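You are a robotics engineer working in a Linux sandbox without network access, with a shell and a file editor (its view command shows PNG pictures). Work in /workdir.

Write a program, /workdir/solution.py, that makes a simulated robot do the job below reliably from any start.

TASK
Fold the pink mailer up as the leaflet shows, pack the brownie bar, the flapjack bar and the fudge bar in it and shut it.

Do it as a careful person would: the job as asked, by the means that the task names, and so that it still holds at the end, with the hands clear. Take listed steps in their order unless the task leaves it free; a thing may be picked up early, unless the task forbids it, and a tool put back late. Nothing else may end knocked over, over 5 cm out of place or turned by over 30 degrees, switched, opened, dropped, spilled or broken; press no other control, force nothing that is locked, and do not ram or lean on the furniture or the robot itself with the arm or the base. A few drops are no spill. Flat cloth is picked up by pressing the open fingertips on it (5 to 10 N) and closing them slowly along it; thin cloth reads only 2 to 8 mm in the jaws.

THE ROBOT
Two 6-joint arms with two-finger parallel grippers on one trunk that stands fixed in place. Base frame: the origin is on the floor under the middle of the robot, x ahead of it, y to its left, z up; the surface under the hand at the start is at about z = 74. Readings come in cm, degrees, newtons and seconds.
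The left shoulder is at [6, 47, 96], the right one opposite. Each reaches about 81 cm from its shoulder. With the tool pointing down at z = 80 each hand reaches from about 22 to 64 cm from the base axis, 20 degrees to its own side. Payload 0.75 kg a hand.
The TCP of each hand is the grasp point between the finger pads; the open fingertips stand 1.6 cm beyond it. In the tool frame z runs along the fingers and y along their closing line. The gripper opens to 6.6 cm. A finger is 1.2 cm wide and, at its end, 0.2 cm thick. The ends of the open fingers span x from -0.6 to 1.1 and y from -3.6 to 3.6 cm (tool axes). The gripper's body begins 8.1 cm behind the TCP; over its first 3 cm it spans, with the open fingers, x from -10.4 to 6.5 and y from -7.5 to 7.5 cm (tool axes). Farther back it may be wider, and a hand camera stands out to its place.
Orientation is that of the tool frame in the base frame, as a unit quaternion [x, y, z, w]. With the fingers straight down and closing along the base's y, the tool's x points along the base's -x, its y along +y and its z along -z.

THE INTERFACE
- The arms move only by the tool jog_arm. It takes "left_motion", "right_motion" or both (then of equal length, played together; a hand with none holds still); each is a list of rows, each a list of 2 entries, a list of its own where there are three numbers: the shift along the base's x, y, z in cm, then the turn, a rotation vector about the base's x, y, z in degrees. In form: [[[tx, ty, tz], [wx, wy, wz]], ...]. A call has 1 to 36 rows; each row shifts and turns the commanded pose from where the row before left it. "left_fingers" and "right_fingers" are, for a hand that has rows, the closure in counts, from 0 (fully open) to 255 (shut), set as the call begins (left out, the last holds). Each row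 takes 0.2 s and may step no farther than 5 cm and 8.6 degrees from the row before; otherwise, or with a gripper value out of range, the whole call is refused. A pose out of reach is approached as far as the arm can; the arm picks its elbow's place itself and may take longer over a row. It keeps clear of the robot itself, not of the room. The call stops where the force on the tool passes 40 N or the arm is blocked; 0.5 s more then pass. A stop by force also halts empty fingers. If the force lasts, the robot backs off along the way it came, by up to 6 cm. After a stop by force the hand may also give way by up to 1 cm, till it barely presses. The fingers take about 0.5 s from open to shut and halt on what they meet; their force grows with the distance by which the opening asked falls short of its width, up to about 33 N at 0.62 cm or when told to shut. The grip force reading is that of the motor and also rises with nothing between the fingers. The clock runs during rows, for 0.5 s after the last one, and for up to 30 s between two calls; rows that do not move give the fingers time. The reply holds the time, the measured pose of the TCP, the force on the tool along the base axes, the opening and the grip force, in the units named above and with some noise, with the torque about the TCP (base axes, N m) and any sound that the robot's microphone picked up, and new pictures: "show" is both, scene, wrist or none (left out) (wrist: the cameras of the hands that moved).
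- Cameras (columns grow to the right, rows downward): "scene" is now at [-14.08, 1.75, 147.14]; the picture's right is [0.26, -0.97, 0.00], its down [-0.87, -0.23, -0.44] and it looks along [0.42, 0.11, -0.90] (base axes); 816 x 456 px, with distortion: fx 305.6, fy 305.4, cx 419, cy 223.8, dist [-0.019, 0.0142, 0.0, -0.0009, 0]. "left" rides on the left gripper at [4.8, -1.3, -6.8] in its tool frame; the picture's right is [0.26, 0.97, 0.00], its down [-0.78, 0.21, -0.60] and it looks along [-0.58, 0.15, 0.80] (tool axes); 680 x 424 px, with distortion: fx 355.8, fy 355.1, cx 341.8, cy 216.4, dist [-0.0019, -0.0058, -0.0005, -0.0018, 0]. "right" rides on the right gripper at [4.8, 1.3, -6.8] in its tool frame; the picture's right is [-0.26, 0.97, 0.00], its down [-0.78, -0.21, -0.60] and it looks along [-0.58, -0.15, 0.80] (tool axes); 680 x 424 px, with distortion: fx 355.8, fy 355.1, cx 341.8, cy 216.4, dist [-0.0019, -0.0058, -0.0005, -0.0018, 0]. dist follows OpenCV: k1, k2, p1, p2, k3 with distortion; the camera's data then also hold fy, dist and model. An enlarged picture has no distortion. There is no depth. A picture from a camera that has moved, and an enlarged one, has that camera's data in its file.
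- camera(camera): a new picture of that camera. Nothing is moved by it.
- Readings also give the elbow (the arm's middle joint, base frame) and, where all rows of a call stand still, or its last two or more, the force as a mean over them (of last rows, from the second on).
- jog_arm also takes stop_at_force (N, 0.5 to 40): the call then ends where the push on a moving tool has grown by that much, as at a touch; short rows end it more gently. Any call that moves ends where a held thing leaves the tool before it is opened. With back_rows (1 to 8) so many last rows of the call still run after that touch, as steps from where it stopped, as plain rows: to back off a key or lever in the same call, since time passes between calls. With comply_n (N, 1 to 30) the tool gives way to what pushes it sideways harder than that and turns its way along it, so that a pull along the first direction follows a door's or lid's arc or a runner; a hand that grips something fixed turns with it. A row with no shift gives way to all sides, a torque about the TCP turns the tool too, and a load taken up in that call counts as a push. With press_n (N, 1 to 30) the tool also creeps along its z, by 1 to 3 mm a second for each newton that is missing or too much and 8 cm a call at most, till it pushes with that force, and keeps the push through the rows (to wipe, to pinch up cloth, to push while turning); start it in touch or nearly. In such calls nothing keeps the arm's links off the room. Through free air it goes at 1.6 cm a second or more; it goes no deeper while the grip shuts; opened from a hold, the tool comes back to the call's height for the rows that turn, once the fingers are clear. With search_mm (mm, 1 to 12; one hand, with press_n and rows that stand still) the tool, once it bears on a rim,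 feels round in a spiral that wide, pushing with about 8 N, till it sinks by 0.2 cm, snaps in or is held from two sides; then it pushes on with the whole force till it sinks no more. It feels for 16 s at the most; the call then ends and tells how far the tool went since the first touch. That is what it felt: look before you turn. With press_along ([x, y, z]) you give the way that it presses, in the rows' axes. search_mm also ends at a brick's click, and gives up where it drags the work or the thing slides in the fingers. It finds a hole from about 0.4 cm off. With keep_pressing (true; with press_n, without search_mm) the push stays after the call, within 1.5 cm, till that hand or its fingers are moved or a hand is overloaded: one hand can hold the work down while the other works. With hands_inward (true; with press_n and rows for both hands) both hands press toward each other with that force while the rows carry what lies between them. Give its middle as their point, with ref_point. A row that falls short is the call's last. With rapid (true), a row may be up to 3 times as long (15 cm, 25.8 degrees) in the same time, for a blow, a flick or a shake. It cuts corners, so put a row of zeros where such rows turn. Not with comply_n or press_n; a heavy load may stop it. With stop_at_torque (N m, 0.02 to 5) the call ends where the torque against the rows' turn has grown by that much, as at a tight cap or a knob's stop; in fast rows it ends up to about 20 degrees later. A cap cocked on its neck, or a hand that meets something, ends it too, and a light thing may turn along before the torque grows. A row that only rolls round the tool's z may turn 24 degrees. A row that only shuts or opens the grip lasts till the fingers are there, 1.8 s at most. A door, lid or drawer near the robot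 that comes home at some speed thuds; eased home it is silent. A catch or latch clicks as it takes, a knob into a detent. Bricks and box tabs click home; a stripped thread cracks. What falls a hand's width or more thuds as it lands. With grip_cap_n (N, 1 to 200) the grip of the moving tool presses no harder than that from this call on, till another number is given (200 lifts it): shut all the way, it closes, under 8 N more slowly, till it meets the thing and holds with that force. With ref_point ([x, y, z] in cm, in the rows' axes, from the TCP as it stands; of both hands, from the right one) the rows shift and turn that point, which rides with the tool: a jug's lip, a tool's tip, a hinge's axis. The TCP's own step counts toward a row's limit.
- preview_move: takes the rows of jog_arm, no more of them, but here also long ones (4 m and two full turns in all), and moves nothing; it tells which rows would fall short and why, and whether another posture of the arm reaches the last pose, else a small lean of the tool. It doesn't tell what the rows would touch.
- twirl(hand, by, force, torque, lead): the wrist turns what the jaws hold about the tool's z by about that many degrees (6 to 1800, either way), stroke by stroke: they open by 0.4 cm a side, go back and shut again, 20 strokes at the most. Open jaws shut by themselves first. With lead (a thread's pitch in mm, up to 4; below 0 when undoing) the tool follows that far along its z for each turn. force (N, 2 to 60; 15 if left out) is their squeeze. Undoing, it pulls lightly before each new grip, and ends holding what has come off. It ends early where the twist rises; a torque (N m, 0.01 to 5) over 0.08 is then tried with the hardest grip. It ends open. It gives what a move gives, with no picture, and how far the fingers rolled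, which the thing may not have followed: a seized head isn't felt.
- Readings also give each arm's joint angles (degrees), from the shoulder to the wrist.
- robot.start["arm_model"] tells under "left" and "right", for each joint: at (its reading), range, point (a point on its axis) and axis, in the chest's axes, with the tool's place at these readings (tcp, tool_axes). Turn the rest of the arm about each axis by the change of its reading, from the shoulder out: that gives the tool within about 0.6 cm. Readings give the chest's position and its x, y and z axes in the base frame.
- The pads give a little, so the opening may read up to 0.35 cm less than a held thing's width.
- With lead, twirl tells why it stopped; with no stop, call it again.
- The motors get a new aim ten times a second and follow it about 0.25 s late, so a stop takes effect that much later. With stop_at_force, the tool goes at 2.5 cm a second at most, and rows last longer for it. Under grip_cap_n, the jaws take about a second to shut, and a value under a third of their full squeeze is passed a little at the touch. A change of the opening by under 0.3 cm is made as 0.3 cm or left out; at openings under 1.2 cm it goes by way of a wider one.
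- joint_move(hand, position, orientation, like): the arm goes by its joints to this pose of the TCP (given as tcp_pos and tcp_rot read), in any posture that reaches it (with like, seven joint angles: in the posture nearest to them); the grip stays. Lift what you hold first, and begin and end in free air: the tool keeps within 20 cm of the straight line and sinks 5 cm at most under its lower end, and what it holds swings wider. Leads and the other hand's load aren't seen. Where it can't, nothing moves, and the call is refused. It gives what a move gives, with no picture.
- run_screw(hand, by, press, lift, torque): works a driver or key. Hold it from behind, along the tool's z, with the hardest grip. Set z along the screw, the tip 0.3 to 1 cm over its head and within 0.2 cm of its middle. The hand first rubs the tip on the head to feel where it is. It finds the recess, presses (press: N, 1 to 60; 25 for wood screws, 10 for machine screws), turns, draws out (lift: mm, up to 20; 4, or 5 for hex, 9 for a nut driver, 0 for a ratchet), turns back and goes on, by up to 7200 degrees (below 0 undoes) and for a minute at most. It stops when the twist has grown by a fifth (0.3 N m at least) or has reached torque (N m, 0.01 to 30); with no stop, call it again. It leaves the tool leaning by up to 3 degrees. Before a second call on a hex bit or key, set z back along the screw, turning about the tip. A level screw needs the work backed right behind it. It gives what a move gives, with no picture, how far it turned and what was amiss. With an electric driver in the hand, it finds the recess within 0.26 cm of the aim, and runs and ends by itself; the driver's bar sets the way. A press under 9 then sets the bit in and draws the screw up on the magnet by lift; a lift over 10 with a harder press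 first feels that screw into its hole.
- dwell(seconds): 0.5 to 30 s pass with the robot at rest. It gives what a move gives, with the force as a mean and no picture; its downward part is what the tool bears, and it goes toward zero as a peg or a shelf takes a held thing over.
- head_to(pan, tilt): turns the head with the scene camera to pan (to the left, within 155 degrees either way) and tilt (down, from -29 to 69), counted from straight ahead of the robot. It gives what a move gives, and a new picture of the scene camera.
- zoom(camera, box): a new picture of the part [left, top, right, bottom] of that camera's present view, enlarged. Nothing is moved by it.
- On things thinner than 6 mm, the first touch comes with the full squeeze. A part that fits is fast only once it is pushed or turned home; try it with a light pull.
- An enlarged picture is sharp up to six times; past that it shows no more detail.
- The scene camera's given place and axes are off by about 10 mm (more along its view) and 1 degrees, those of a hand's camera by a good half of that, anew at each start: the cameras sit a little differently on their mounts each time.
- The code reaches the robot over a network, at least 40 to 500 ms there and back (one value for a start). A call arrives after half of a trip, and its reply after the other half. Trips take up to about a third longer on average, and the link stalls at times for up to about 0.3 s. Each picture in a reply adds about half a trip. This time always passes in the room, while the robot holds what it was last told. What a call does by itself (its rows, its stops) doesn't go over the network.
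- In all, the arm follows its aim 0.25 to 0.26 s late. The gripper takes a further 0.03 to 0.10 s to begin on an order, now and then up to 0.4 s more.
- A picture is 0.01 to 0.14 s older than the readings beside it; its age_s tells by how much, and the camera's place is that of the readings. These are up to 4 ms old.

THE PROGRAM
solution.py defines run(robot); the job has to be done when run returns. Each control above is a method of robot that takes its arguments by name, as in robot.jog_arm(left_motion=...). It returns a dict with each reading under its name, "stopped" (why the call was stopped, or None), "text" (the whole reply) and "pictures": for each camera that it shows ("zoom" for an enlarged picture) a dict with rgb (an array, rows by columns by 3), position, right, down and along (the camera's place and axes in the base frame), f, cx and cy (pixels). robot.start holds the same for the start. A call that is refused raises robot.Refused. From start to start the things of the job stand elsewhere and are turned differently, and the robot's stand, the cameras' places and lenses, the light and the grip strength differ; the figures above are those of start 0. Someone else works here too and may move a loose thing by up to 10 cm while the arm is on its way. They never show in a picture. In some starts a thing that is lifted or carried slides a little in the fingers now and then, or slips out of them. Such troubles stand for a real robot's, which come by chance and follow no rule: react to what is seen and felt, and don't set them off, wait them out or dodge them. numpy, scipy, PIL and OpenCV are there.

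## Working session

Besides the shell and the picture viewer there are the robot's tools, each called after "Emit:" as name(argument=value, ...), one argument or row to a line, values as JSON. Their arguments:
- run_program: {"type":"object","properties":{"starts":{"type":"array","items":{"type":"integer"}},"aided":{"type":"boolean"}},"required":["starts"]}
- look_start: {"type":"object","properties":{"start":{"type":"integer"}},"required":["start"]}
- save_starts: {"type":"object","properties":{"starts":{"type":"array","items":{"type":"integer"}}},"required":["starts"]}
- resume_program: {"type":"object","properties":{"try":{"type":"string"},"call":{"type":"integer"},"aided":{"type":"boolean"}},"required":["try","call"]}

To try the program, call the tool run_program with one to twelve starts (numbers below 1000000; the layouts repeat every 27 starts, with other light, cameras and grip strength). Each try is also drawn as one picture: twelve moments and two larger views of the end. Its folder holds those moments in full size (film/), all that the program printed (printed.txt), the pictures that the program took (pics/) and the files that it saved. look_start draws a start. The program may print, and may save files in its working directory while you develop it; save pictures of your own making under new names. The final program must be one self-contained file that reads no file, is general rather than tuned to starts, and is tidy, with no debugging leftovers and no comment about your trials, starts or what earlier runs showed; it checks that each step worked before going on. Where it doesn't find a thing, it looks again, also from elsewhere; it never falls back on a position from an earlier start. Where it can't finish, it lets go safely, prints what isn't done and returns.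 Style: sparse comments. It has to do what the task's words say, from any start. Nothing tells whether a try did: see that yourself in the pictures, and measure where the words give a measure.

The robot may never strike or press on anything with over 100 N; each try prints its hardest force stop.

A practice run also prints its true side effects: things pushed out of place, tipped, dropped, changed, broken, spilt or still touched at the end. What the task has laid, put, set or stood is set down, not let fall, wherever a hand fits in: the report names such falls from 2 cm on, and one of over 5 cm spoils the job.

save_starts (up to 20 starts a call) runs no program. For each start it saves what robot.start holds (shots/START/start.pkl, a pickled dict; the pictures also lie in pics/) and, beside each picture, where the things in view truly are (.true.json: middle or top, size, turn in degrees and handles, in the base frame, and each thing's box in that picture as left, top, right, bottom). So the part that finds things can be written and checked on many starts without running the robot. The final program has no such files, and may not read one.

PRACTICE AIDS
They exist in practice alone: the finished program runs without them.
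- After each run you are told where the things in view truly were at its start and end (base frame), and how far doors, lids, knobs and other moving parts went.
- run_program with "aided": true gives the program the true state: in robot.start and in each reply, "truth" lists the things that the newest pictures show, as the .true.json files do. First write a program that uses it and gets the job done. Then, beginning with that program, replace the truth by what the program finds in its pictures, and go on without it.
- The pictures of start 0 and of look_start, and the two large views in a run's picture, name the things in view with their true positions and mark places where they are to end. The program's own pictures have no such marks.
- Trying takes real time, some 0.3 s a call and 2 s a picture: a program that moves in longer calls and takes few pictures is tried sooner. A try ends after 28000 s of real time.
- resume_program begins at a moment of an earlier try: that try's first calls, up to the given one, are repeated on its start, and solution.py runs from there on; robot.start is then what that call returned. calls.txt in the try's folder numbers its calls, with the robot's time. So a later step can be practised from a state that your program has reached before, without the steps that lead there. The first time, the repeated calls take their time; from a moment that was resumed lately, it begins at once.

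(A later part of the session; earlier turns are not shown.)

```bash
cd /workdir; cat dev/p1_geom.py
```

```text
"""Folds the pink mailer as its leaflet shows, packs the three bars and shuts it.

Lengths are in cm and angles in degrees. The mailer's own frame has its origin under the middle
of its floor, X toward the lid, Y to the left and Z up.
"""
import itertools

import cv2
import numpy as np
from scipy.ndimage import map_coordinates, uniform_filter1d
from scipy.optimize import least_squares
from scipy.spatial.transform import Rotation

SIDE = {'left': 1, 'right': -1}
TABLE = 74.0
CARD = 0.15
OPEN = 6.6
TIP = np.array([0.25, 0.0, 1.6])
DOWN = np.diag([-1.0, 1.0, -1.0])


class Trouble(Exception):
    """A step that could not be brought to its end."""


# ---------------------------------------------------------------- geometry

def vec(*v):
    return np.array(v, float)


def unit(v):
    return np.asarray(v, float) / np.linalg.norm(v)


def sind(a):
    return np.sin(np.radians(a))


def cosd(a):
    return np.cos(np.radians(a))


def rx(a):
    c, s = cosd(a), sind(a)
    return np.array([[1, 0, 0], [0, c, -s], [0, s, c]])


def ry(a):
    c, s = cosd(a), sind(a)
    return np.array([[c, 0, s], [0, 1, 0], [-s, 0, c]])


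def rz(a):
    c, s = cosd(a), sind(a)
    return np.array([[c, -s, 0], [s, c, 0], [0, 0, 1]])


def turn(w):
    return cv2.Rodrigues(np.radians(np.asarray(w, float)))[0]


def turn_of(R):
    return Rotation.from_matrix(R).as_rotvec(degrees=True)


def wrap(a, period=360):
    return (a + period / 2) % period - period / 2


def tool_axes(z, y):
    """The tool's axes with the fingers along z and closing as nearly as may be along y."""
    z = unit(z)
    y = unit(np.asarray(y, float) - z * np.dot(y, z))
    return np.c_[np.cross(y, z), y, z]


# ---------------------------------------------------------------- the arms' kinematics

UPPER, UPPER_BEND, FORE, HAND = 30.585, 11.23, 30.0, 19.97
FLANGE = ry(-90) @ DOWN
JOINT_RANGE = np.array([[-175, 175], [-104, 70], [2, 178], [-175, 175], [-105, 126], [-175, 175]], float)


def forward(hand, q):
    """TCP position and axes, and a point on each joint's axis with that axis."""
    s = SIDE[hand]
    shoulder = vec(6, 47 * s, 96)
    R = rz(-s * q[0])
    axes = [vec(0, 0, -s), R[:, 1], R[:, 1]]
    elbow = shoulder + UPPER * (R @ ry(q[1] + UPPER_BEND))[:, 2]
    R = R @ ry(q[1] + q[2] - 90)
    wrist = elbow + FORE * R[:, 0]
    axes.append(-s * R[:, 0])
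    R = R @ rx(-s * q[3]) @ ry(q[4])
    axes += [R[:, 1], -s * R[:, 0]]
    points = np.array([shoulder, shoulder, elbow, elbow, wrist, wrist])
    return wrist + HAND * R[:, 0], R @ rx(-s * q[5]) @ FLANGE, points, np.array(axes)


def inverse(hand, p, R, near):
    """Joint angles for a TCP pose, in the posture nearest to the angles given."""
    s = SIDE[hand]
    w = p - HAND * R[:, 2] - vec(6, 47 * s, 96)
    d = np.linalg.norm(w)
    rise = np.degrees(np.arcsin(w[2] / d))
    a = np.degrees(np.arccos(np.clip((UPPER ** 2 + d * d - FORE ** 2) / (2 * UPPER * d), -1, 1)))
    b = np.degrees(np.arccos(np.clip((FORE ** 2 + d * d - UPPER ** 2) / (2 * FORE * d), -1, 1)))
    q0, q1 = -s * np.degrees(np.arctan2(w[1], w[0])), 90 - rise - a - UPPER_BEND
    q2 = b - rise + 90 - q1
    M = (rz(-s * q0) @ ry(q1 + q2 - 90)).T @ R @ FLANGE.T
    pitch = np.degrees(np.arccos(np.clip(M[0, 0], -1, 1)))
    roll1 = -s * np.degrees(np.arctan2(M[1, 0], -M[2, 0]))
    roll2 = -s * np.degrees(np.arctan2(M[0, 1], M[0, 2]))
    wrists = [vec(near[3] + wrap(roll1 + k - near[3]), p, near[5] + wrap(roll2 + k - near[5]))
              for k, p in ((0, pitch), (180, -pitch))]
    return np.r_[q0, q1, q2, min(wrists, key=lambda c: np.abs(c - near[3:]).sum())]


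def weight_torque(hand, q):
    """Roughly what the arm's own weight puts on each joint, in N m."""
    p, R, points, axes = forward(hand, q)
    parts = ((1, 0.8, (points[0] + points[2]) / 2), (2, 0.85, 0.35 * points[2] + 0.65 * points[4]), (5, 0.6, p - 10 * R[:, 2]))
    return sum((np.arange(6) <= last) * (np.cross(at - points, vec(0, 0, -0.0981 * mass)) * axes).sum(1)
               for last, mass, at in parts)


# ---------------------------------------------------------------- the mailer

def mirrored(half):
    return half + [(x, -y) for x, y in reversed(half)]


def make_panels():
    """name: (parent, a point on the crease, the crease's axis, outline in the flat blank)."""
    panels = {
        'floor': (None, None, None, mirrored([(-6.1, 9.58), (6.1, 9.58)])),
        'front': ('floor', (-6.1, 0), (0, 1), mirrored([(-11.4, 0.3), (-12.4, 1.1), (-12.4, 9.35), (-6.1, 9.35)])),
        'back': ('floor', (6.1, 0), (0, -1), mirrored([(6.1, 9.35), (12.49, 9.35)])),
        'lid': ('back', (12.49, 0), (0, -1), mirrored([(12.49, 8.75), (24.42, 8.75)])),
        'tuck': ('lid', (24.42, 0), (0, -1),
                 mirrored([(24.42, 8.36), (28.2, 8.36), (29.1, 8.17), (29.75, 7.7), (30.2, 7.0), (30.37, 6.1)])),
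    }
    ear = [(6.25, 9.35), (6.25, 14.6), (6.6, 14.95), (10.65, 14.95), (12.0, 12.45), (12.27, 9.35)]
    for hand, s in SIDE.items():
        for name, parent, y, outline in (
                ('outer', 'floor', 9.58, [(-6.12, 9.58), (-6.12, 15.97), (6.12, 15.97), (6.12, 9.58)]),
                ('top', hand + ' outer', 15.97, [(-5.82, 15.97), (-5.8, 16.47), (5.8, 16.47), (5.82, 15.97)]),
                ('inner', hand + ' top', 16.47, [(-5.8, 16.47), (-5.52, 22.6), (5.52, 22.6), (5.8, 16.47)]),
                ('back ear', 'back', 9.35, ear),
                ('front ear', 'front', 9.35, [(-x, y) for x, y in reversed(ear)]),
                ('wing', 'lid', 8.75, [(12.56, 8.75), (12.96, 10.18), (13.84, 11.43), (14.85, 12.46),
                                       (17.72, 14.35), (22.0, 14.35), (23.87, 8.75)])):
            panels[f'{hand} {name}'] = (parent, (0, s * y), (s, 0), [(x, s * y) for x, y in outline[::s]])
    return panels


PANELS = make_panels()


def rim_samples(outline, spacing=0.7):
    """Points along a panel's outline and the outward direction at each."""
    corners = np.c_[outline, np.zeros(len(outline))]
    points, outward = [], []
    for a, b in zip(corners, np.roll(corners, -1, 0)):
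        n = int(np.linalg.norm(b - a) / spacing)
        points += [a + (b - a) * (k + 0.5) / n for k in range(n)]
        outward += [np.cross(vec(0, 0, 1), unit(b - a))] * n
    return np.array(points), np.array(outward)


def bounds(outline):
    """The lines that bound a panel, as rows of an outward normal and a distance."""
    corners = cv2.convexHull(np.float32(outline))[:, 0].astype(float)
    sides = np.roll(corners, -1, 0) - corners
    normals = sides[:, ::-1] * vec(1, -1) / np.linalg.norm(sides, axis=1, keepdims=True)
    return np.c_[normals, (normals * corners).sum(1)]


def within(name, points):
    return (points[:, :2] @ BOUNDS[name][:, :2].T < BOUNDS[name][:, 2]).all(1)


def cut_rim(name):
    """The part of a panel's rim that is no crease."""
    points, outward = RIMS[name]
    cut = ~np.any([within(other, points + 0.05 * outward) for other in PANELS if other != name], axis=0)
    return points[cut], np.cross(outward[cut], vec(0, 0, 1))


RIMS = {name: rim_samples(panel[3]) for name, panel in PANELS.items()}
BOUNDS = {name: bounds(panel[3]) for name, panel in PANELS.items()}
CUTS = {name: cut_rim(name) for name in PANELS}


class Mailer:
    """Where the mailer lies and how far each crease is folded."""

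    def __init__(self, x, y, yaw, folds=None):
        self.x, self.y, self.yaw = x, y, yaw
        self.folds = dict.fromkeys(list(PANELS)[1:], 0.0) | (folds or {})

    def changed(self, shift=(0, 0, 0), folds=None):
        return Mailer(self.x + shift[0], self.y + shift[1], self.yaw + shift[2], self.folds | (folds or {}))

    def way_to(self, other):
        return vec(other.x - self.x, other.y - self.y, wrap(other.yaw - self.yaw))

    @property
    def axes(self):
        return rz(self.yaw)

    def to_base(self, p):
        return vec(self.x, self.y, TABLE) + np.asarray(p, float) @ self.axes.T

    def from_base(self, p):
        return (np.asarray(p, float) - vec(self.x, self.y, TABLE)) @ self.axes

    def frames(self):
        """For each panel the turn and shift that take it from the flat blank to the base frame."""
        frames = {'floor': (self.axes, vec(self.x, self.y, TABLE + CARD / 2))}
        for name, (parent, pivot, axis, _) in PANELS.items():
            if parent:
                R, t = frames[parent]
                fold, pivot = turn(vec(*axis, 0) * self.folds[name]), vec(*pivot, 0)
                frames[name] = (R @ fold, t + R @ (pivot - fold @ pivot))
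        return frames

    def outlines(self):
        return {name: np.array(PANELS[name][3]) @ R[:, :2].T + t for name, (R, t) in self.frames().items()}

    def rim(self, eye):
        """The rims of the faces that are turned toward the eye, with their outward directions."""
        points, outward = [], []
        for name, (R, t) in self.frames().items():
            p = RIMS[name][0] @ R.T + t
            points.append(p + R[:, 2] * CARD / 2 * np.sign(R[:, 2] @ (eye - p[0])))
            outward.append(RIMS[name][1] @ R.T)
        return np.concatenate(points), np.concatenate(outward)

    def cuts(self, eye):
        """Points on the cut edges that the eye can see, and the edges' directions."""
        frames = self.frames()
        points = np.concatenate([CUTS[name][0] @ R.T + t for name, (R, t) in frames.items()])
        along = np.concatenate([CUTS[name][1] @ R.T for name, (R, t) in frames.items()])
        seen = np.ones(len(points), bool)
        for name, (R, t) in frames.items():
            e, p = (eye - t) @ R, (points - t) @ R
            behind = np.flatnonzero(p[:, 2] * np.sign(e[2]) < -0.1)
            seen[behind] &= ~within(name, e + (p[behind] - e) * e[2] / (e[2] - p[behind, 2:]))
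        return points[seen], along[seen]
```

```bash
cd /workdir; cat dev/p3_motion.py dev/p4_survey.py dev/debug.py
```

```text
# ---------------------------------------------------------------- moving

ARM_SPREAD = vec(1.5, 1.5, 2.0, 4.0, 3.0, 4.0, 0.3, 0.3, 0.3, 0.4, 0.4, 0.4)
GIVE = vec(0.7, 0.2, 0.19, 0.7, 0.38, 2.0)
REACH = 59.8
PARK = vec(16, -28, 120)


class Pose:
    """A place and axes for the fingertips, and the force with which they are to push there."""

    def __init__(self, at, axes, push=(0, 0, 0)):
        self.at, self.axes, self.push = np.asarray(at, float), axes, np.asarray(push, float)

    def toward(self, other, share):
        return Pose(self.at + share * (other.at - self.at), turn(share * turn_of(other.axes @ self.axes.T)) @ self.axes,
                    self.push + share * (other.push - self.push))

    def shifted(self, by, push=(0, 0, 0)):
        return Pose(self.at + by, self.axes, push)

    def distance(self, other):
        return np.linalg.norm(other.at - self.at) + np.linalg.norm(turn_of(other.axes @ self.axes.T)) / 10

    def rows_to(self, other, step):
        return int(np.ceil(max(np.linalg.norm(other.at - self.at) / step, np.linalg.norm(other.push - self.push) / 4,
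                               np.linalg.norm(turn_of(other.axes @ self.axes.T)) / min(3 * step + 1, 6.5), 0.1)))


class Arm:
    """One arm. Its poses are those of the point between the ends of the fingers, as they truly lie.

    errors holds the joints' offsets, a shift of the shoulder and a turn of the camera on its mount.
    """

    def __init__(self, hand, start):
        self.hand, self.side = hand, SIDE[hand]
        self.errors = self.calibrated = np.zeros(12)
        self.lag = np.c_[np.zeros(6), vec(0, 0.15, 0.15, 0, 0, 0), vec(0.35, 0.55, 0.35, 0.15, 0.15, 0.2)]
        self.lag_spread = np.array([np.diag([0.2, 0.04, 0.15]) ** 2] * 6)
        self.travel = 0.0
        self.mount = None
        self.read(start)
        self.settle()

    def read(self, reply):
        if self.hand + '_tcp_pos' in reply:
            self.tcp = vec(*reply[self.hand + '_tcp_pos']), Rotation.from_quat(reply[self.hand + '_tcp_rot']).as_matrix()
            self.joints = inverse(self.hand, *self.tcp, np.delete(reply[self.hand + '_joint angles'], 2))
            self.width = reply[self.hand + '_grip_width']
            self.squeeze = reply[self.hand + '_grip_force']
            self.force = vec(*reply[self.hand + '_contact_force'])

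    def settle(self):
        """Takes the measured pose as the commanded one."""
        self.aim, self.wanted, self.drag, self.push = self.tcp, self.joints, np.zeros(6), np.zeros(3)

    def pose_at(self, joints, errors=None):
        errors = self.errors if errors is None else errors
        p, R = forward(self.hand, joints + errors[:6])[:2]
        return p + R @ TIP + errors[6:9], R

    def stretch(self, pose):
        """How far from the shoulder the wrist has to be."""
        return np.linalg.norm(pose.at - self.errors[6:9] - pose.axes @ (TIP + vec(0, 0, HAND)) - vec(6, 47 * self.side, 96))

    def joints_for(self, pose, near):
        if self.stretch(pose) > REACH:
            raise Trouble(f'the {self.hand} hand does not reach {pose.at.round(1)}')
        p = pose.at - self.errors[6:9] - pose.axes @ TIP
        return inverse(self.hand, p, pose.axes, near + self.errors[:6]) - self.errors[:6]

    def posture_for(self, path):
        """Joint angles for a path's first pose, with the wrist turned the way that leaves it room all along the path."""
        def room(joints):
            least = 12
            for a, b in zip(path, path[1:] + path[-1:]):
                for share in np.linspace(0, 1, a.rows_to(b, 3) + 1):
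                    q = joints = self.joints_for(a.toward(b, share), joints)
                    least = min(least, 172 - abs(q[3]), 172 - abs(q[5]), 2 * abs(q[4] + self.errors[4]) - 20, 122 - q[4], 101 + q[4])
            return least + 2 * (joints[4] * self.wanted[4] > 0)

        true = self.joints_for(path[0], self.wanted) + self.errors[:6]
        flipped = true * vec(1, 1, 1, 1, -1, 1) + vec(0, 0, 0, 180, 0, 180)
        return max((wrap(q - self.errors[:6]) for q in (true, flipped)), key=room)

    def lens_at(self, joints, errors=None):
        errors = self.errors if errors is None else errors
        p, R = self.pose_at(joints, errors)
        R = R @ turn(errors[9:])
        return self.mount.placed(p + R @ (self.mount.position - TIP), R @ self.mount.axes)

    @property
    def pose(self):
        return Pose(*self.pose_at(self.joints))

    @property
    def goal(self):
        return Pose(*self.pose_at(self.wanted), self.push)

    def lag_causes(self, joints):
        """What a joint trails its command by: something of its own, the weight on it and friction."""
        return np.c_[np.ones(6), weight_torque(self.hand, joints), -self.drag]

    def learn_lag(self):
        """Improves the estimate of the lag from where a move through free air has ended."""
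        causes = self.lag_causes(self.wanted)
        miss = self.joints - inverse(self.hand, *self.aim, self.wanted) - (causes * self.lag).sum(1)
        self.lag_spread[:, 0, 0] += min(0.0006 * self.travel, 0.02)
        self.travel = 0.0
        for j, cause in enumerate(causes):
            noise = (0.08 if j < 3 else 0.15) + 0.5 * (abs(self.drag[j]) < 1)
            gain = self.lag_spread[j] @ cause / (cause @ self.lag_spread[j] @ cause + noise ** 2)
            self.lag[j] += gain * np.clip(miss[j], -1, 1)
            self.lag_spread[j] -= np.outer(gain, cause @ self.lag_spread[j])

    def row(self, pose):
        """The row that leads on to this pose, with a lead in each joint that makes up for its lag."""
        joints = self.joints_for(pose, self.wanted)
        self.drag = np.clip(self.drag + (joints - self.wanted) / 0.12, -1, 1)
        self.travel += np.abs(joints - self.wanted).max()
        points, axes = forward(self.hand, joints)[2:]
        torque = (np.cross(pose.at - points, pose.push / 100) * axes).sum(1)
        aim = forward(self.hand, joints - (self.lag_causes(joints) * self.lag).sum(1) + GIVE * torque)[:2]
        row = [(aim[0] - self.aim[0]).tolist(), turn_of(aim[1] @ self.aim[1].T).tolist()]
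        self.aim, self.wanted, self.push = aim, joints, pose.push
        return row


def closure(width):
    return int(round(np.clip(255 * (1 - width / OPEN), 0, 255)))


class Rig:
    """The robot with both arms."""

    def __init__(self, robot):
        self.robot = robot
        self.arms = {hand: Arm(hand, robot.start) for hand in SIDE}

    def call(self, name, **arguments):
        reply = getattr(self.robot, name)(**arguments)
        for arm in self.arms.values():
            arm.read(reply)
        return reply

    def jump(self, arm, joints):
        """Goes by the joints, after which the commanded pose is known exactly."""
        p, R = forward(arm.hand, joints)[:2]
        self.call('joint_move', hand=arm.hand, position=p.tolist(), orientation=Rotation.from_matrix(R).as_quat().tolist(),
                  like=np.insert(joints, 2, 0).tolist())
        arm.aim, arm.wanted, arm.drag, arm.push = (p, R), joints, np.zeros(6), np.zeros(3)

    def park(self, arm):
        if np.abs(arm.wanted[:3] - PARK).max() > 3:
            self.jump(arm, np.r_[PARK, arm.wanted[3:]])

    def go(self, arm, path):
        """Goes to where a path begins. Where the wrist has to turn far, it does so out at the side."""
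        joints = arm.posture_for(path)
        if np.abs(joints - arm.wanted)[3:].max() > 60:
            self.park(arm)
            self.jump(arm, np.r_[PARK, joints[3:]])
        self.jump(arm, joints)

    def move(self, paths, step=3.0, widths=None, rest=0, free=False, show=None, holding=False, **options):
        """Leads each arm through its list of poses; the lists are of one length and played together."""
        poses = {arm: [] for arm in paths}
        last = {arm: arm.goal for arm in paths}
        for leg in zip(*paths.values()):
            leg = dict(zip(paths, leg))
            n = max(last[arm].rows_to(leg[arm], step) for arm in paths)
            for arm in paths:
                poses[arm] += [last[arm].toward(leg[arm], (k + 1) / n) for k in range(n)]
            last = leg
        for arm in paths:
            poses[arm] += [last[arm]] * rest
        fingers = {arm.hand + '_fingers': closure(width) for arm, width in (widths or {}).items()}
        first, count = 0, len(next(iter(poses.values())))
        while first < count:
            rows = {arm.hand + '_motion': [arm.row(pose) for pose in poses[arm][first:first + 36]] for arm in paths}
            pictures = {'show': show} if show and first + 36 >= count else {}
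            reply = self.call('jog_arm', **rows, **fingers, **pictures, **options)
            if reply['stopped'] or any('out of reach' in key for key in reply):
                for arm in paths:
                    arm.settle()
                if holding or 'left the tool' not in (reply['stopped'] or ''):
                    raise Trouble(reply['stopped'] or 'a hand fell short of its goal')
                first += min(range(min(36, count - first)), key=lambda k: sum(arm.pose.distance(poses[arm][first + k]) for arm in paths))
                for arm in paths:
                    poses[arm][first:first] = [arm.goal.toward(poses[arm][first], 0.5)]
                count += 1
            else:
                first += 36
        for arm in paths if free else ():
            arm.learn_lag()
        return reply


# ---------------------------------------------------------------- finding things

FIRST_VIEWS = ((3, 14, 18, 0, 10, -25), (4, 14, 11, 8, 20, 10), (8, 16, 9, 0, 5, 60))
CLOSE_VIEWS = ((6, 12, 8, -15, 0, -60), (8, 26, 8, 20, 50, -110), (16, 13, 8, 15, 0, -90), (7, 22, 8, -10, 55, 30),
               (14, 12, 8, 10, 0, 75), (23, 18, 8, -25, 55, 135))
SCENE_SPREAD = vec(1, 1, 1.5, 1, 1, 1)
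DRIFT_SPREAD = vec(0.06, 0.06, 0.06, 0.15, 0.15, 0.15)


def leaning(x, y, roll=0):
    """Tool axes with the wrist leaning by x away from the robot and by y to the left."""
    return rx(-y) @ ry(x) @ rz(roll) @ DOWN


class Bench(Rig):
    """The robot and what it knows of the table."""

    def __init__(self, robot):
        super().__init__(robot)
        self.mailer = Mailer(32, 0, 0)
        self.scene, self.scene_error = None, np.zeros(6)
        self.views, self.lays = [], []

    def find_mounts(self, pictures):
        for arm in self.arms.values():
            picture, (p, R) = Picture(pictures[arm.hand]), arm.tcp
            arm.mount = fit_mount(picture, picture.lens.placed((picture.lens.position - p) @ R, R.T @ picture.lens.axes))[0]

    def overview(self):
        """A picture of the whole table with the arms out of the way."""
        for arm in self.arms.values():
            self.park(arm)
        picture = Picture(self.call('head_to', pan=0, tilt=48)['pictures']['scene'])
        self.scene = picture.lens
        picture.lens = picture.lens.nudged(self.scene_error)
        return picture

    def close_view(self, points, margin=14):
        """An enlarged picture of these points, with the arms out of the way."""
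        for arm in self.arms.values():
            self.park(arm)
        pixels, size = self.scene.nudged(self.scene_error).project(points), vec(816, 456)
        half = size * np.clip(((np.ptp(pixels, axis=0) / 2 + margin) / size).max(), 0.1, 0.5)
        middle = np.clip((pixels.min(0) + pixels.max(0)) / 2, half, size - half)
        picture = Picture(self.call('zoom', camera='scene', box=np.r_[middle - half, middle + half].round().tolist())['pictures']['zoom'])
        picture.lens = picture.lens.nudged(self.scene_error)
        return picture

    def mailer_view(self):
        return self.close_view(np.concatenate(list(self.mailer.outlines().values())))

    def find_mailer(self):
        picture = self.overview()
        score, found = search_mailer(picture, picture.lens, self.mailer, range(-180, 180, 5))
        if score < 0.4:
            raise Trouble('the mailer is not to be seen')
        self.mailer = place_mailer(picture, found, (3, 1.8, 0.8))[0]

    def align_scene(self):
        """Brings the scene camera into line with the hands, by the flat blank that both have seen."""
        self.scene_error = np.zeros(6)
        picture = self.mailer_view()
        self.scene_error, counts = fit_rims([picture], lambda x: [(picture.lens.nudged(x), self.mailer)], self.scene_error,
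                                            lambda x: x / SCENE_SPREAD, (4, 2.5, 1.4, 0.7, 0.35, 0.2))
        print('   scene', self.scene_error, counts)

    def survey(self, spans=(), guesses=()):
        """Finds the mailer's place, and its folds within the spans given, from the head's camera."""
        for attempt in range(3):
            if attempt == 2:
                self.find_mailer()
            picture = self.mailer_view()
            mailer = place_mailer(picture, self.mailer, (3, 1.5, 0.7))[0]
            likeness = Likeness(picture, 4)
            mailer = max([mailer] + [mailer.changed(folds=guess) for guess in guesses], key=likeness)
            self.mailer, (good, bad) = place_mailer(picture, match_folds(picture, mailer, dict(spans)), (0.5, 0.25))
            report(self, picture, spans, good, bad)
            if good > 50 and bad < 0.25 * good:
                return picture
        raise Trouble('the mailer does not look as it should')

    def calibrate(self, views, reaches):
        """Finds the arms' errors and the flat blank's exact place from all the hands' pictures of it."""
        arms = list(self.arms.values())
        self.lays.append(self.mailer)
        for n in range(len(views)):
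            paths = {}
            for k, arm in enumerate(arms):
                x, y, z, pitch, lean, roll = views[n - k]
                at = vec(max(self.mailer.x + x, 33), np.clip(self.mailer.y, -5, 5) + arm.side * y, TABLE + z)
                paths[arm] = [Pose(at + vec(0, arm.side * k, 2 * k), leaning(pitch, arm.side * lean, arm.side * roll)) for k in (1.5, 0)]
                self.go(arm, paths[arm])
            reply = self.move(paths, rest=1, free=True, show='wrist')
            self.views += [(k, len(self.lays) - 1, arm.joints, Picture(reply['pictures'][arm.hand])) for k, arm in enumerate(arms)]

        def model(x):
            lays = [lay.changed(x[24 + 3 * n:]) for n, lay in enumerate(self.lays)]
            return [(arms[k].lens_at(joints, x[12 * k:12 * k + 12]), lays[n]) for k, n, joints, _ in self.views]

        spread = np.r_[ARM_SPREAD, ARM_SPREAD, [2.5, 2.5, 3] * len(self.lays)]
        x = np.r_[arms[0].calibrated, arms[1].calibrated, [0, 0, 0] * len(self.lays)]
        x, counts = fit_rims([view[3] for view in self.views], model, x, lambda x: x / spread, reaches)
        self.lays = [lay.changed(x[24 + 3 * n:]) for n, lay in enumerate(self.lays)]
        self.mailer = self.lays[-1]
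        for k, arm in enumerate(arms):
            arm.errors = arm.calibrated = x[12 * k:12 * k + 12]
        print(x, counts, vec(self.mailer.x, self.mailer.y, self.mailer.yaw))

    def look(self, reply, moved=0.3, folds=()):
        """Corrects the mailer's place and the folds named by the hands' pictures."""
        arms = [arm for arm in self.arms.values() if arm.hand in reply['pictures'] and arm.width > 5]
        pictures = [Picture(reply['pictures'][arm.hand]) for arm in arms]
        n = 6 * len(arms)

        def mailer(x):
            return self.mailer.changed(x[n:n + 3], {name: self.mailer.folds[name] + a for name, a in zip(folds, x[n + 3:])})

        def errors(x, k):
            return arms[k].calibrated + np.r_[np.zeros(6), x[6 * k:6 * k + 6]]

        def model(x):
            folded = mailer(x)
            return [(arm.lens_at(arm.joints, errors(x, k)), folded) for k, arm in enumerate(arms)]

        spread = np.r_[np.tile(DRIFT_SPREAD, len(arms)), moved, moved, 3 * moved, [15] * len(folds)]
        x, counts = fit_rims(pictures, model, np.zeros(len(spread)), lambda x: x / spread, (2.5, 1.4, 0.7, 0.35, 0.15))
        for arm, picture, (lens, m) in zip(arms, pictures, model(x)):
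            draw(picture, lens, m, 'fit_' + arm.hand)
        for k, arm in enumerate(arms):
            arm.errors = errors(x, k)
        self.mailer = mailer(x)
        print('   look', x[n:n + 3], 'arm', x[:3], counts, {k: round(self.mailer.folds[k], 1) for k in folds}, vec(self.mailer.x, self.mailer.y, self.mailer.yaw))
        return counts


# ======================= debugging =======================
import builtins, pickle, os, time
np.set_printoptions(precision=2, suppress=True, linewidth=200)
_log = None
def print(*a):
    global _log
    if _log is None: _log = open('log.txt', 'w')
    builtins.print(*a, file=_log, flush=True)
SHORT={'front wall':'F','back wall':'B','lid':'Lid','tuck flap':'T','left front ear':'lfe','right front ear':'rfe','left back ear':'lbe','right back ear':'rbe','left outer wall':'lo','left wall top':'lt','left inner wall':'li','right outer wall':'ro','right wall top':'rt','right inner wall':'ri','left lid wing':'lw','right lid wing':'rw'}
LONG={'front wall':'front','back wall':'back','lid':'lid','tuck flap':'tuck'}
for _s in SIDE:
    LONG.update({f'{_s} front ear':f'{_s} front ear',f'{_s} back ear':f'{_s} back ear',f'{_s} outer wall':f'{_s} outer',f'{_s} wall top':f'{_s} top',f'{_s} inner wall':f'{_s} inner',f'{_s} lid wing':f'{_s} wing'})
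DBG=dict(n=0,truth={},time=0,pic=0,quiet=False)
def truth_line(T):
    m=T.get('pink mailer')
    return (f"[{m['centre']} {wrap(m['yaw']+90):.0f} t{m['tilt']}] " if m else '')+' '.join(f"{v}={T['pink mailer '+k]['now']:.{int(abs(T['pink mailer '+k]['now'])<10)}f}" for k,v in SHORT.items() if 'pink mailer '+k in T and abs(T['pink mailer '+k]['now'])>=0.3)
def true_mailer():
    T=DBG['truth']; m=T['pink mailer']
    return Mailer(*m['centre'][:2],wrap(m['yaw']+90),{v:T['pink mailer '+k]['now'] for k,v in LONG.items() if 'pink mailer '+k in T})
_call=Rig.call
def _dbg_call(self,name,**k):
    r=_call(self,name,**k); DBG['n']+=1; DBG['time']=r.get('time',DBG['time'])
    s=f"#{DBG['n']} t{DBG['time']:.0f} {name[:4]}"
    M=getattr(self,'mailer',None)
    for h,a in self.arms.items():
        if h+'_motion' in k or k.get('hand')==h:
            p=a.pose.at; e=p-a.goal.at
            if M: p=M.from_base(p); e=e@M.axes
            s+=f" | {h[0]} {p} e{e} F{(a.force@M.axes if M else a.force).round(0)} w{a.width:.2f}/{a.squeeze:.0f}"
    if r.get('stopped'): s+=' STOP '+r['stopped'][:90]
    for key in r:
        if 'out of reach' in key: s+=' !!'+key[:30]+str(r[key])[:80]
        if 'sound' in key or 'heard' in key: s+=f' {key}:{r[key]}'
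    if r.get('pictures') and r.get('truth'):
        T={t['name']:t for t in r['truth']}; DBG['truth'].update(T); s+='\n      ## '+truth_line(T)
    if r.get('stopped') or not DBG['quiet'] and name!='joint_move': print(s)
    return r
Rig.call=_dbg_call
def checkpoint(rig,name):
    robot=rig.robot; rig.robot=None
    pickle.dump((rig,dict(DBG)),open(f'ck_{name}.pkl','wb')); rig.robot=robot
    print(f'=== checkpoint {name} at call',DBG['n'])
def restore(robot,path):
    rig,d=pickle.load(open(path,'rb')); DBG.update(d); rig.robot=robot
    for a in rig.arms.values(): a.__dict__.setdefault('push',np.zeros(3))
    return rig
import sys as _sys, types as _types
_m=_sys.modules['sol_dbg']=_types.ModuleType('sol_dbg')
for _k,_v in list(globals().items()):
    if isinstance(_v,type) and _v.__module__==__name__: _v.__module__='sol_dbg'; setattr(_m,_k,_v)
def draw(picture,lens,mailer,name):
    im=np.ascontiguousarray(picture.rgb).copy()
    for o in mailer.outlines().values():
        for a,b in zip(o,np.roll(o,-1,0)):
            P=a+(b-a)*np.linspace(0,1,12)[:,None]; P=P[lens.depth(P)>2]
            if len(P)>1: cv2.polylines(im,[np.round(lens.project(P)*8).astype(np.int32)],False,(0,255,0),1,cv2.LINE_AA,3)
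    cv2.imwrite(f"{DBG['n']:03d}_{name}.png",im[...,::-1])
def snap(rig,centre=(0,0,3),w=70,name='z'):
    """scene zoom round a point of the mailer frame"""
    if 'scene' not in DBG: DBG['scene']=Lens.of(rig.call('camera',camera='scene')['pictures']['scene'])
    c=DBG['scene'].project(rig.mailer.to_base(centre))[0]
    return rig.call('zoom',camera='scene',box=[int(c[0]-w),int(c[1]-w*.62),int(c[0]+w),int(c[1]+w*.62)])

# ---- clearance warnings for every motion, by the believed mailer
def _loft(secs,d):
    P=[]
    for a,b in zip(secs,secs[1:]):
        a,b=np.array(a,float),np.array(b,float)
        for t in np.linspace(0,1,int(abs(a[0]-b[0])/d)+2):
            z,x0,x1,y0,y1=a+(b-a)*t
            xs=np.linspace(x0,x1,int(abs(x1-x0)/d)+2); ys=np.linspace(y0,y1,int(abs(y1-y0)/d)+2)
            P+=[(x,y,z) for x in xs for y in (y0,y1)]+[(x,y,z) for y in ys for x in (x0,x1)]
    return np.array(P)
_F=_loft([(1.6,-.25,.75,0,.16),(-4,-2.2,2.45,.48,2.5),(-5.2,-2.7,2.8,.58,2.55),(-7.3,-2.5,2.5,.65,2.6)],1.0)
_B={'rail':_loft([(-7.3,-2.5,2,-7.5,7.5),(-10,-2.5,2,-7.5,7.5)],1.4),'d405':_loft([(-9,-10.4,-6,-2.1,2.1),(-13.5,-10.4,-2.5,-2.1,2.1)],1.4),
 'cam':_loft([(-7.5,3.5,6.5,-2.9,2.9),(-9.7,2,6.5,-2.9,2.9)],1.4),'body':_loft([(-10,-3,3,-3.5,3.5),(-23,-3,3,-3.5,3.5)],1.8)}
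def _cloud(arm,q,w,fingers):
    p,R=arm.pose_at(q); parts=dict(_B)
    if fingers: parts['fing']=np.r_[_F+[0,w/2,0],_F*[1,-1,1]-[0,w/2,0]]
    C={k:(v-TIP)@R.T+p for k,v in parts.items()}
    pts=forward(arm.hand,q+arm.errors[:6])[2]; d=unit(pts[4]-pts[2]); a=unit(np.cross(d,UP)); b=np.cross(d,a)
    C['fore']=np.array([pts[2]+d*t+3*(a*cosd(k)+b*sind(k)) for t in range(0,31,3) for k in range(0,360,45)])
    return C
def _pd(P,R,t,outline):
    q=(P-t)@R; q=q[np.abs(q[:,2])<2]
    if not len(q): return 9
    a=np.array(outline,float); b=np.roll(a,-1,0); ab=b-a
    u=np.clip(((q[:,None,:2]-a)*ab).sum(2)/(ab*ab).sum(1),0,1)
    d=np.linalg.norm(q[:,None,:2]-(a+u[...,None]*ab),axis=2).min(1)
    cr=((a[:,1]>q[:,None,1])!=(b[:,1]>q[:,None,1]))&(q[:,None,0]<ab[:,0]*(q[:,None,1]-a[:,1])/(ab[:,1]+1e-12)+a[:,0])
    d[cr.sum(1)%2==1]=0
    return np.hypot(d,q[:,2]).min()
def check_motion(rig,arm,Q,fingers,lim=1.0):
    from scipy.spatial import cKDTree
    other=[a for a in rig.arms.values() if a is not arm][0]
    tree=cKDTree(np.concatenate(list(_cloud(other,other.wanted,other.width,True).values())))
    fr={n:f for n,f in rig.mailer.frames().items() if f[0][2,2]<0.9999}; out={}
    for q in Q:
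        for k,P in _cloud(arm,q,arm.width,fingers).items():
            d={'table':P[:,2].min()-TABLE,'plate':np.hypot(np.maximum(P[:,0]-17.3,0),np.maximum(P[:,2]-83.3,0)).min()-1,'other':tree.query(P,distance_upper_bound=4)[0].min()-1.5}
            d.update({n:_pd(P,*f,PANELS[n][3]) for n,f in fr.items()})
            for n,v in d.items(): out[k,n]=min(out.get((k,n),9),v)
    s=' '.join(f"{a}/{b.replace('right ','r.').replace('left ','l.')}={v:.1f}" for (a,b),v in sorted(out.items(),key=lambda kv:kv[1]) if v<lim)
    Q=np.array(Q)
    if np.abs(Q[:,[3,5]]).max()>171 or Q[:,4].max()>123 or Q[:,4].min()<-102: s+=f' LIMIT {Q[:,3:].min(0).round()} {Q[:,3:].max(0).round()}'
    if Q[:,1].max()>66: s+=f' Q2={Q[:,1].max():.0f}'
    if not fingers and np.abs(Q[:,4]).min()<12: s+=' SINGULAR'
    import inspect
    if s: print('   near',arm.hand[0],'jump' if fingers else 'rows','<'.join(f.function for f in inspect.stack(0)[2:5] if f.function not in('run','steps','<module>')),f"B{rig.mailer.folds['back']:.0f}",s[:110])
_jump=Rig.jump
def _dbg_jump(self,arm,joints):
    if DBG.get('check'): check_motion(self,arm,[arm.wanted+(joints-arm.wanted)*t for t in np.linspace(0,1,int(np.abs(joints-arm.wanted).max()/3)+2)],True)
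    _jump(self,arm,joints)
Rig.jump=_dbg_jump
_row=Arm.row
def _dbg_row(self,pose):
    r=_row(self,pose); self.__dict__.setdefault('trace',[]).append(self.wanted); return r
Arm.row=_dbg_row
_move=Rig.move
def _dbg_move(self,paths,*a,**k):
    for arm in paths: arm.trace=[]
    r=_move(self,paths,*a,**k)
    if DBG.get('check'):
        for arm in paths: check_motion(self,arm,arm.trace[::2]+arm.trace[-1:],False,DBG.get("lim",0.6))
    return r
Rig.move=_dbg_move
class Dry:
    """a robot that does just what it is told, for checking paths offline"""
    def __init__(s,rig): s.rig=rig; s.w={h:6.6 for h in SIDE}; s.q={h:a.wanted for h,a in rig.arms.items()}
    def reply(s):
        r=dict(stopped=None,pictures={},text='')
        for h,q in s.q.items():
            p,R=forward(h,q)[:2]
            r.update({h+'_tcp_pos':p,h+'_tcp_rot':Rotation.from_matrix(R).as_quat(),h+'_joint angles':np.insert(q,2,0),h+'_grip_width':s.w[h],h+'_grip_force':5,h+'_contact_force':[0,0,0],h+'_torque':[0,0,0]})
        return r
    def joint_move(s,hand,like,**k): s.q[hand]=np.delete(like,2); return s.reply()
    def jog_arm(s,**k):
        for h,a in s.rig.arms.items():
            if h+'_motion' in k: s.q[h]=a.wanted
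            if h+'_fingers' in k: s.w[h]=6.6*(1-k[h+'_fingers']/255)
        return s.reply()
    def __getattr__(s,n): return lambda **k: s.reply()
def dry(cls,mailer):
    global print,snap
    print=builtins.print; snap=lambda *a,**k:None
    class S: start=pickle.load(open('/workdir/shots/26/start.pkl','rb'))
    g=cls(S); g.mailer=mailer; DBG.update(check=True,quiet=True)
    for a in g.arms.values(): a.wanted=np.r_[PARK,0,80,0]; a.learn_lag=lambda:None
    g.robot=Dry(g); g.survey=lambda *a,**k:[g.park(x) for x in g.arms.values()]; g.look=lambda r,m=0,folds=():g.fold({n:g.mailer.folds[n]+4*(g.mailer.folds[n]<8) for n in folds})
    return g

def survey(g,offset=(-0.6,-0.3,0.1)):
    """debug stand-in for the estimator: takes the truth, and saves the picture with it"""
    for a in g.arms.values(): g.park(a)
    if isinstance(g.robot,Dry): return
    g.call('camera',camera='scene')
    r=snap(g,(2,0,8),125); m=true_mailer()
    pickle.dump((r['pictures']['zoom'],(m.x,m.y,m.yaw,m.folds),(g.mailer.x,g.mailer.y,g.mailer.yaw,g.mailer.folds)),open(f"sv_{DBG['n']:03d}.pkl",'wb'))
    g.mailer=m.changed(offset)

def report(g,picture,spans,good,bad):
    m=g.mailer; t=true_mailer() if 'pink mailer' in DBG['truth'] else m; sh={v:SHORT[k] for k,v in LONG.items()}
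    print('   survey',vec(m.x,m.y,m.yaw),'off',t.way_to(m),(int(good),int(bad)),' '.join(f"{sh[k]}:{m.folds[k]:.0f}" for k in spans))
    pickle.dump((picture.rgb,vars(picture.lens),(t.x,t.y,t.yaw,t.folds),(m.x,m.y,m.yaw,m.folds)),open(f"sw_{DBG['n']:03d}.pkl",'wb'))
```

Emit:
resume_program(
  try="046_start26",
  call=190,
  aided=true,
)

```text
start 26: the program crashed; ended at 720 s after 100 calls; force stops 0; side effects: none; picture: runs/047_start26/film.png
truly, at the start (base frame, cm): pink mailer middle [31.5, -3.0, 74.1], turned -87.0 degrees; brownie bar middle [32.6, 32.6, 74.9], turned 144.0 degrees; pink mailer inside top [31.9, -2.9, 74.2], turned -87.0 degrees; flapjack bar middle [30.5, -34.2, 74.8], turned 31.0 degrees; fudge bar middle [51.3, -31.8, 74.8], turned 109.0 degrees; pink mailer left outer wall middle [30.9, 9.8, 74.1], turned to 0.0 degrees (shut 90.0, open 0.0); pink mailer left back ear middle [40.1, 9.5, 74.1], turned to 0.0 degrees (shut 90.0, open 0.0); pink mailer left wall top middle [30.7, 13.2, 74.1], turned to 0.0 degrees (shut 90.0, open 0.0); pink mailer left inner wall middle [30.6, 16.6, 74.1], turned to 0.0 degrees (shut 90.0, open 0.0); pink mailer back wall middle [40.8, -2.5, 74.1], turned to -0.0 degrees (shut 90.0, open 0.0); pink mailer left front ear middle [21.8, 8.6, 74.1], turned to -0.0 degrees (shut 90.0, open 0.0); pink mailer left lid wing middle [49.6, 9.1, 74.1], turned to 0.0 degrees (shut 90.0, open 0.0); pink mailer right inner wall middle [32.5, -22.6, 74.1], turned to 0.0 degrees (shut 90.0, open 0.0); pink mailer right wall top middle [32.3, -19.2, 74.1], turned to 0.0 degrees (shut 90.0, open 0.0); pink mailer front wall middle [22.3, -3.4, 74.1], turned to 0.0 degrees (shut 90.0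, open 0.0); pink mailer right outer wall middle [32.2, -15.7, 74.1], turned to 0.0 degrees (shut 90.0, open 0.0)
truly, at the end (base frame, cm): pink mailer middle [42.0, -3.0, 74.1], turned -86.0 degrees; brownie bar middle [32.6, 32.6, 74.9], turned 144.0 degrees; pink mailer inside top [42.4, -3.0, 74.2], turned -86.0 degrees; flapjack bar middle [30.5, -34.2, 74.8], turned 31.0 degrees; fudge bar middle [51.3, -31.8, 74.8], turned 109.0 degrees; pink mailer right lid wing middle [50.8, -13.6, 86.5], turned to 0.0 degrees (shut 90.0, open 0.0); pink mailer right inner wall middle [43.2, -22.6, 74.2], turned to 0.0 degrees (shut 90.0, open 0.0); pink mailer right wall top middle [43.0, -19.2, 74.1], turned to 0.3 degrees (shut 90.0, open 0.0); pink mailer tuck flap middle [51.5, -2.4, 95.1], turned to 0.1 degrees (shut 90.0, open 0.0); pink mailer right front ear middle [39.0, -12.5, 77.3], turned to 91.9 degrees (shut 90.0, open 0.0); pink mailer right back ear middle [46.5, -12.1, 77.6], turned to 90.3 degrees (shut 90.0, open 0.0); pink mailer right outer wall middle [42.8, -15.8, 74.1], turned to 0.3 degrees (shut 90.0, open 0.0); pink mailer left lid wing middle [48.9, 8.6, 86.6], turned to 12.2 degrees (shut 90.0, open 0.0); pink mailer lid middle [50.1, -2.5, 86.3], turned to 0.3 degrees (shut 90.0, open 0.0); pink mailer left wall top middle [41.1, 10.6, 79.3], turned to 32.7 degrees (shut 90.0, open 0.0)
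truly, parts that move: pink mailer left outer wall turns from 90 (shut) to 0 (open) degrees: 0 at the start, -1 to 90.3 on the way, 51.3 at the end; pink mailer left back ear turns from 90 (shut) to 0 (open) degrees: 0 at the start, -2.2 to 172 on the way, 87.9 at the end; pink mailer left wall top turns from 90 (shut) to 0 (open) degrees: 0 at the start, -0.6 to 63.3 on the way, 32.7 at the end; pink mailer left inner wall turns from 90 (shut) to 0 (open) degrees: 0 at the start, 0 to 123.4 on the way, 71.6 at the end; pink mailer back wall turns from 90 (shut) to 0 (open) degrees: -0 at the start, -0 to 139.9 on the way, 80.4 at the end; pink mailer left front ear turns from 90 (shut) to 0 (open) degrees: -0 at the start, -0 to 93.1 on the way, 89.5 at the end; pink mailer left lid wing turns from 90 (shut) to 0 (open) degrees: 0 at the start, 0 to 38.2 on the way, 12.2 at the end; pink mailer right inner wall turns from 90 (shut) to 0 (open) degrees: 0 at the start, 0 to 0.1 on the way, 0 at the end
Traceback (most recent call last):
  File "solution.py", line 1331, in run
    steps(g)
    ~~~~~^^^
  File "solution.py", line 1324, in steps
    g.roll_side(L,R); g.survey(sp)
                      ~~~~~~~~^^^^
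  File "solution.py", line 784, in survey
    raise Trouble('the mailer does not look as it should')
sol_dbg.Trouble: the mailer does not look as it should
```

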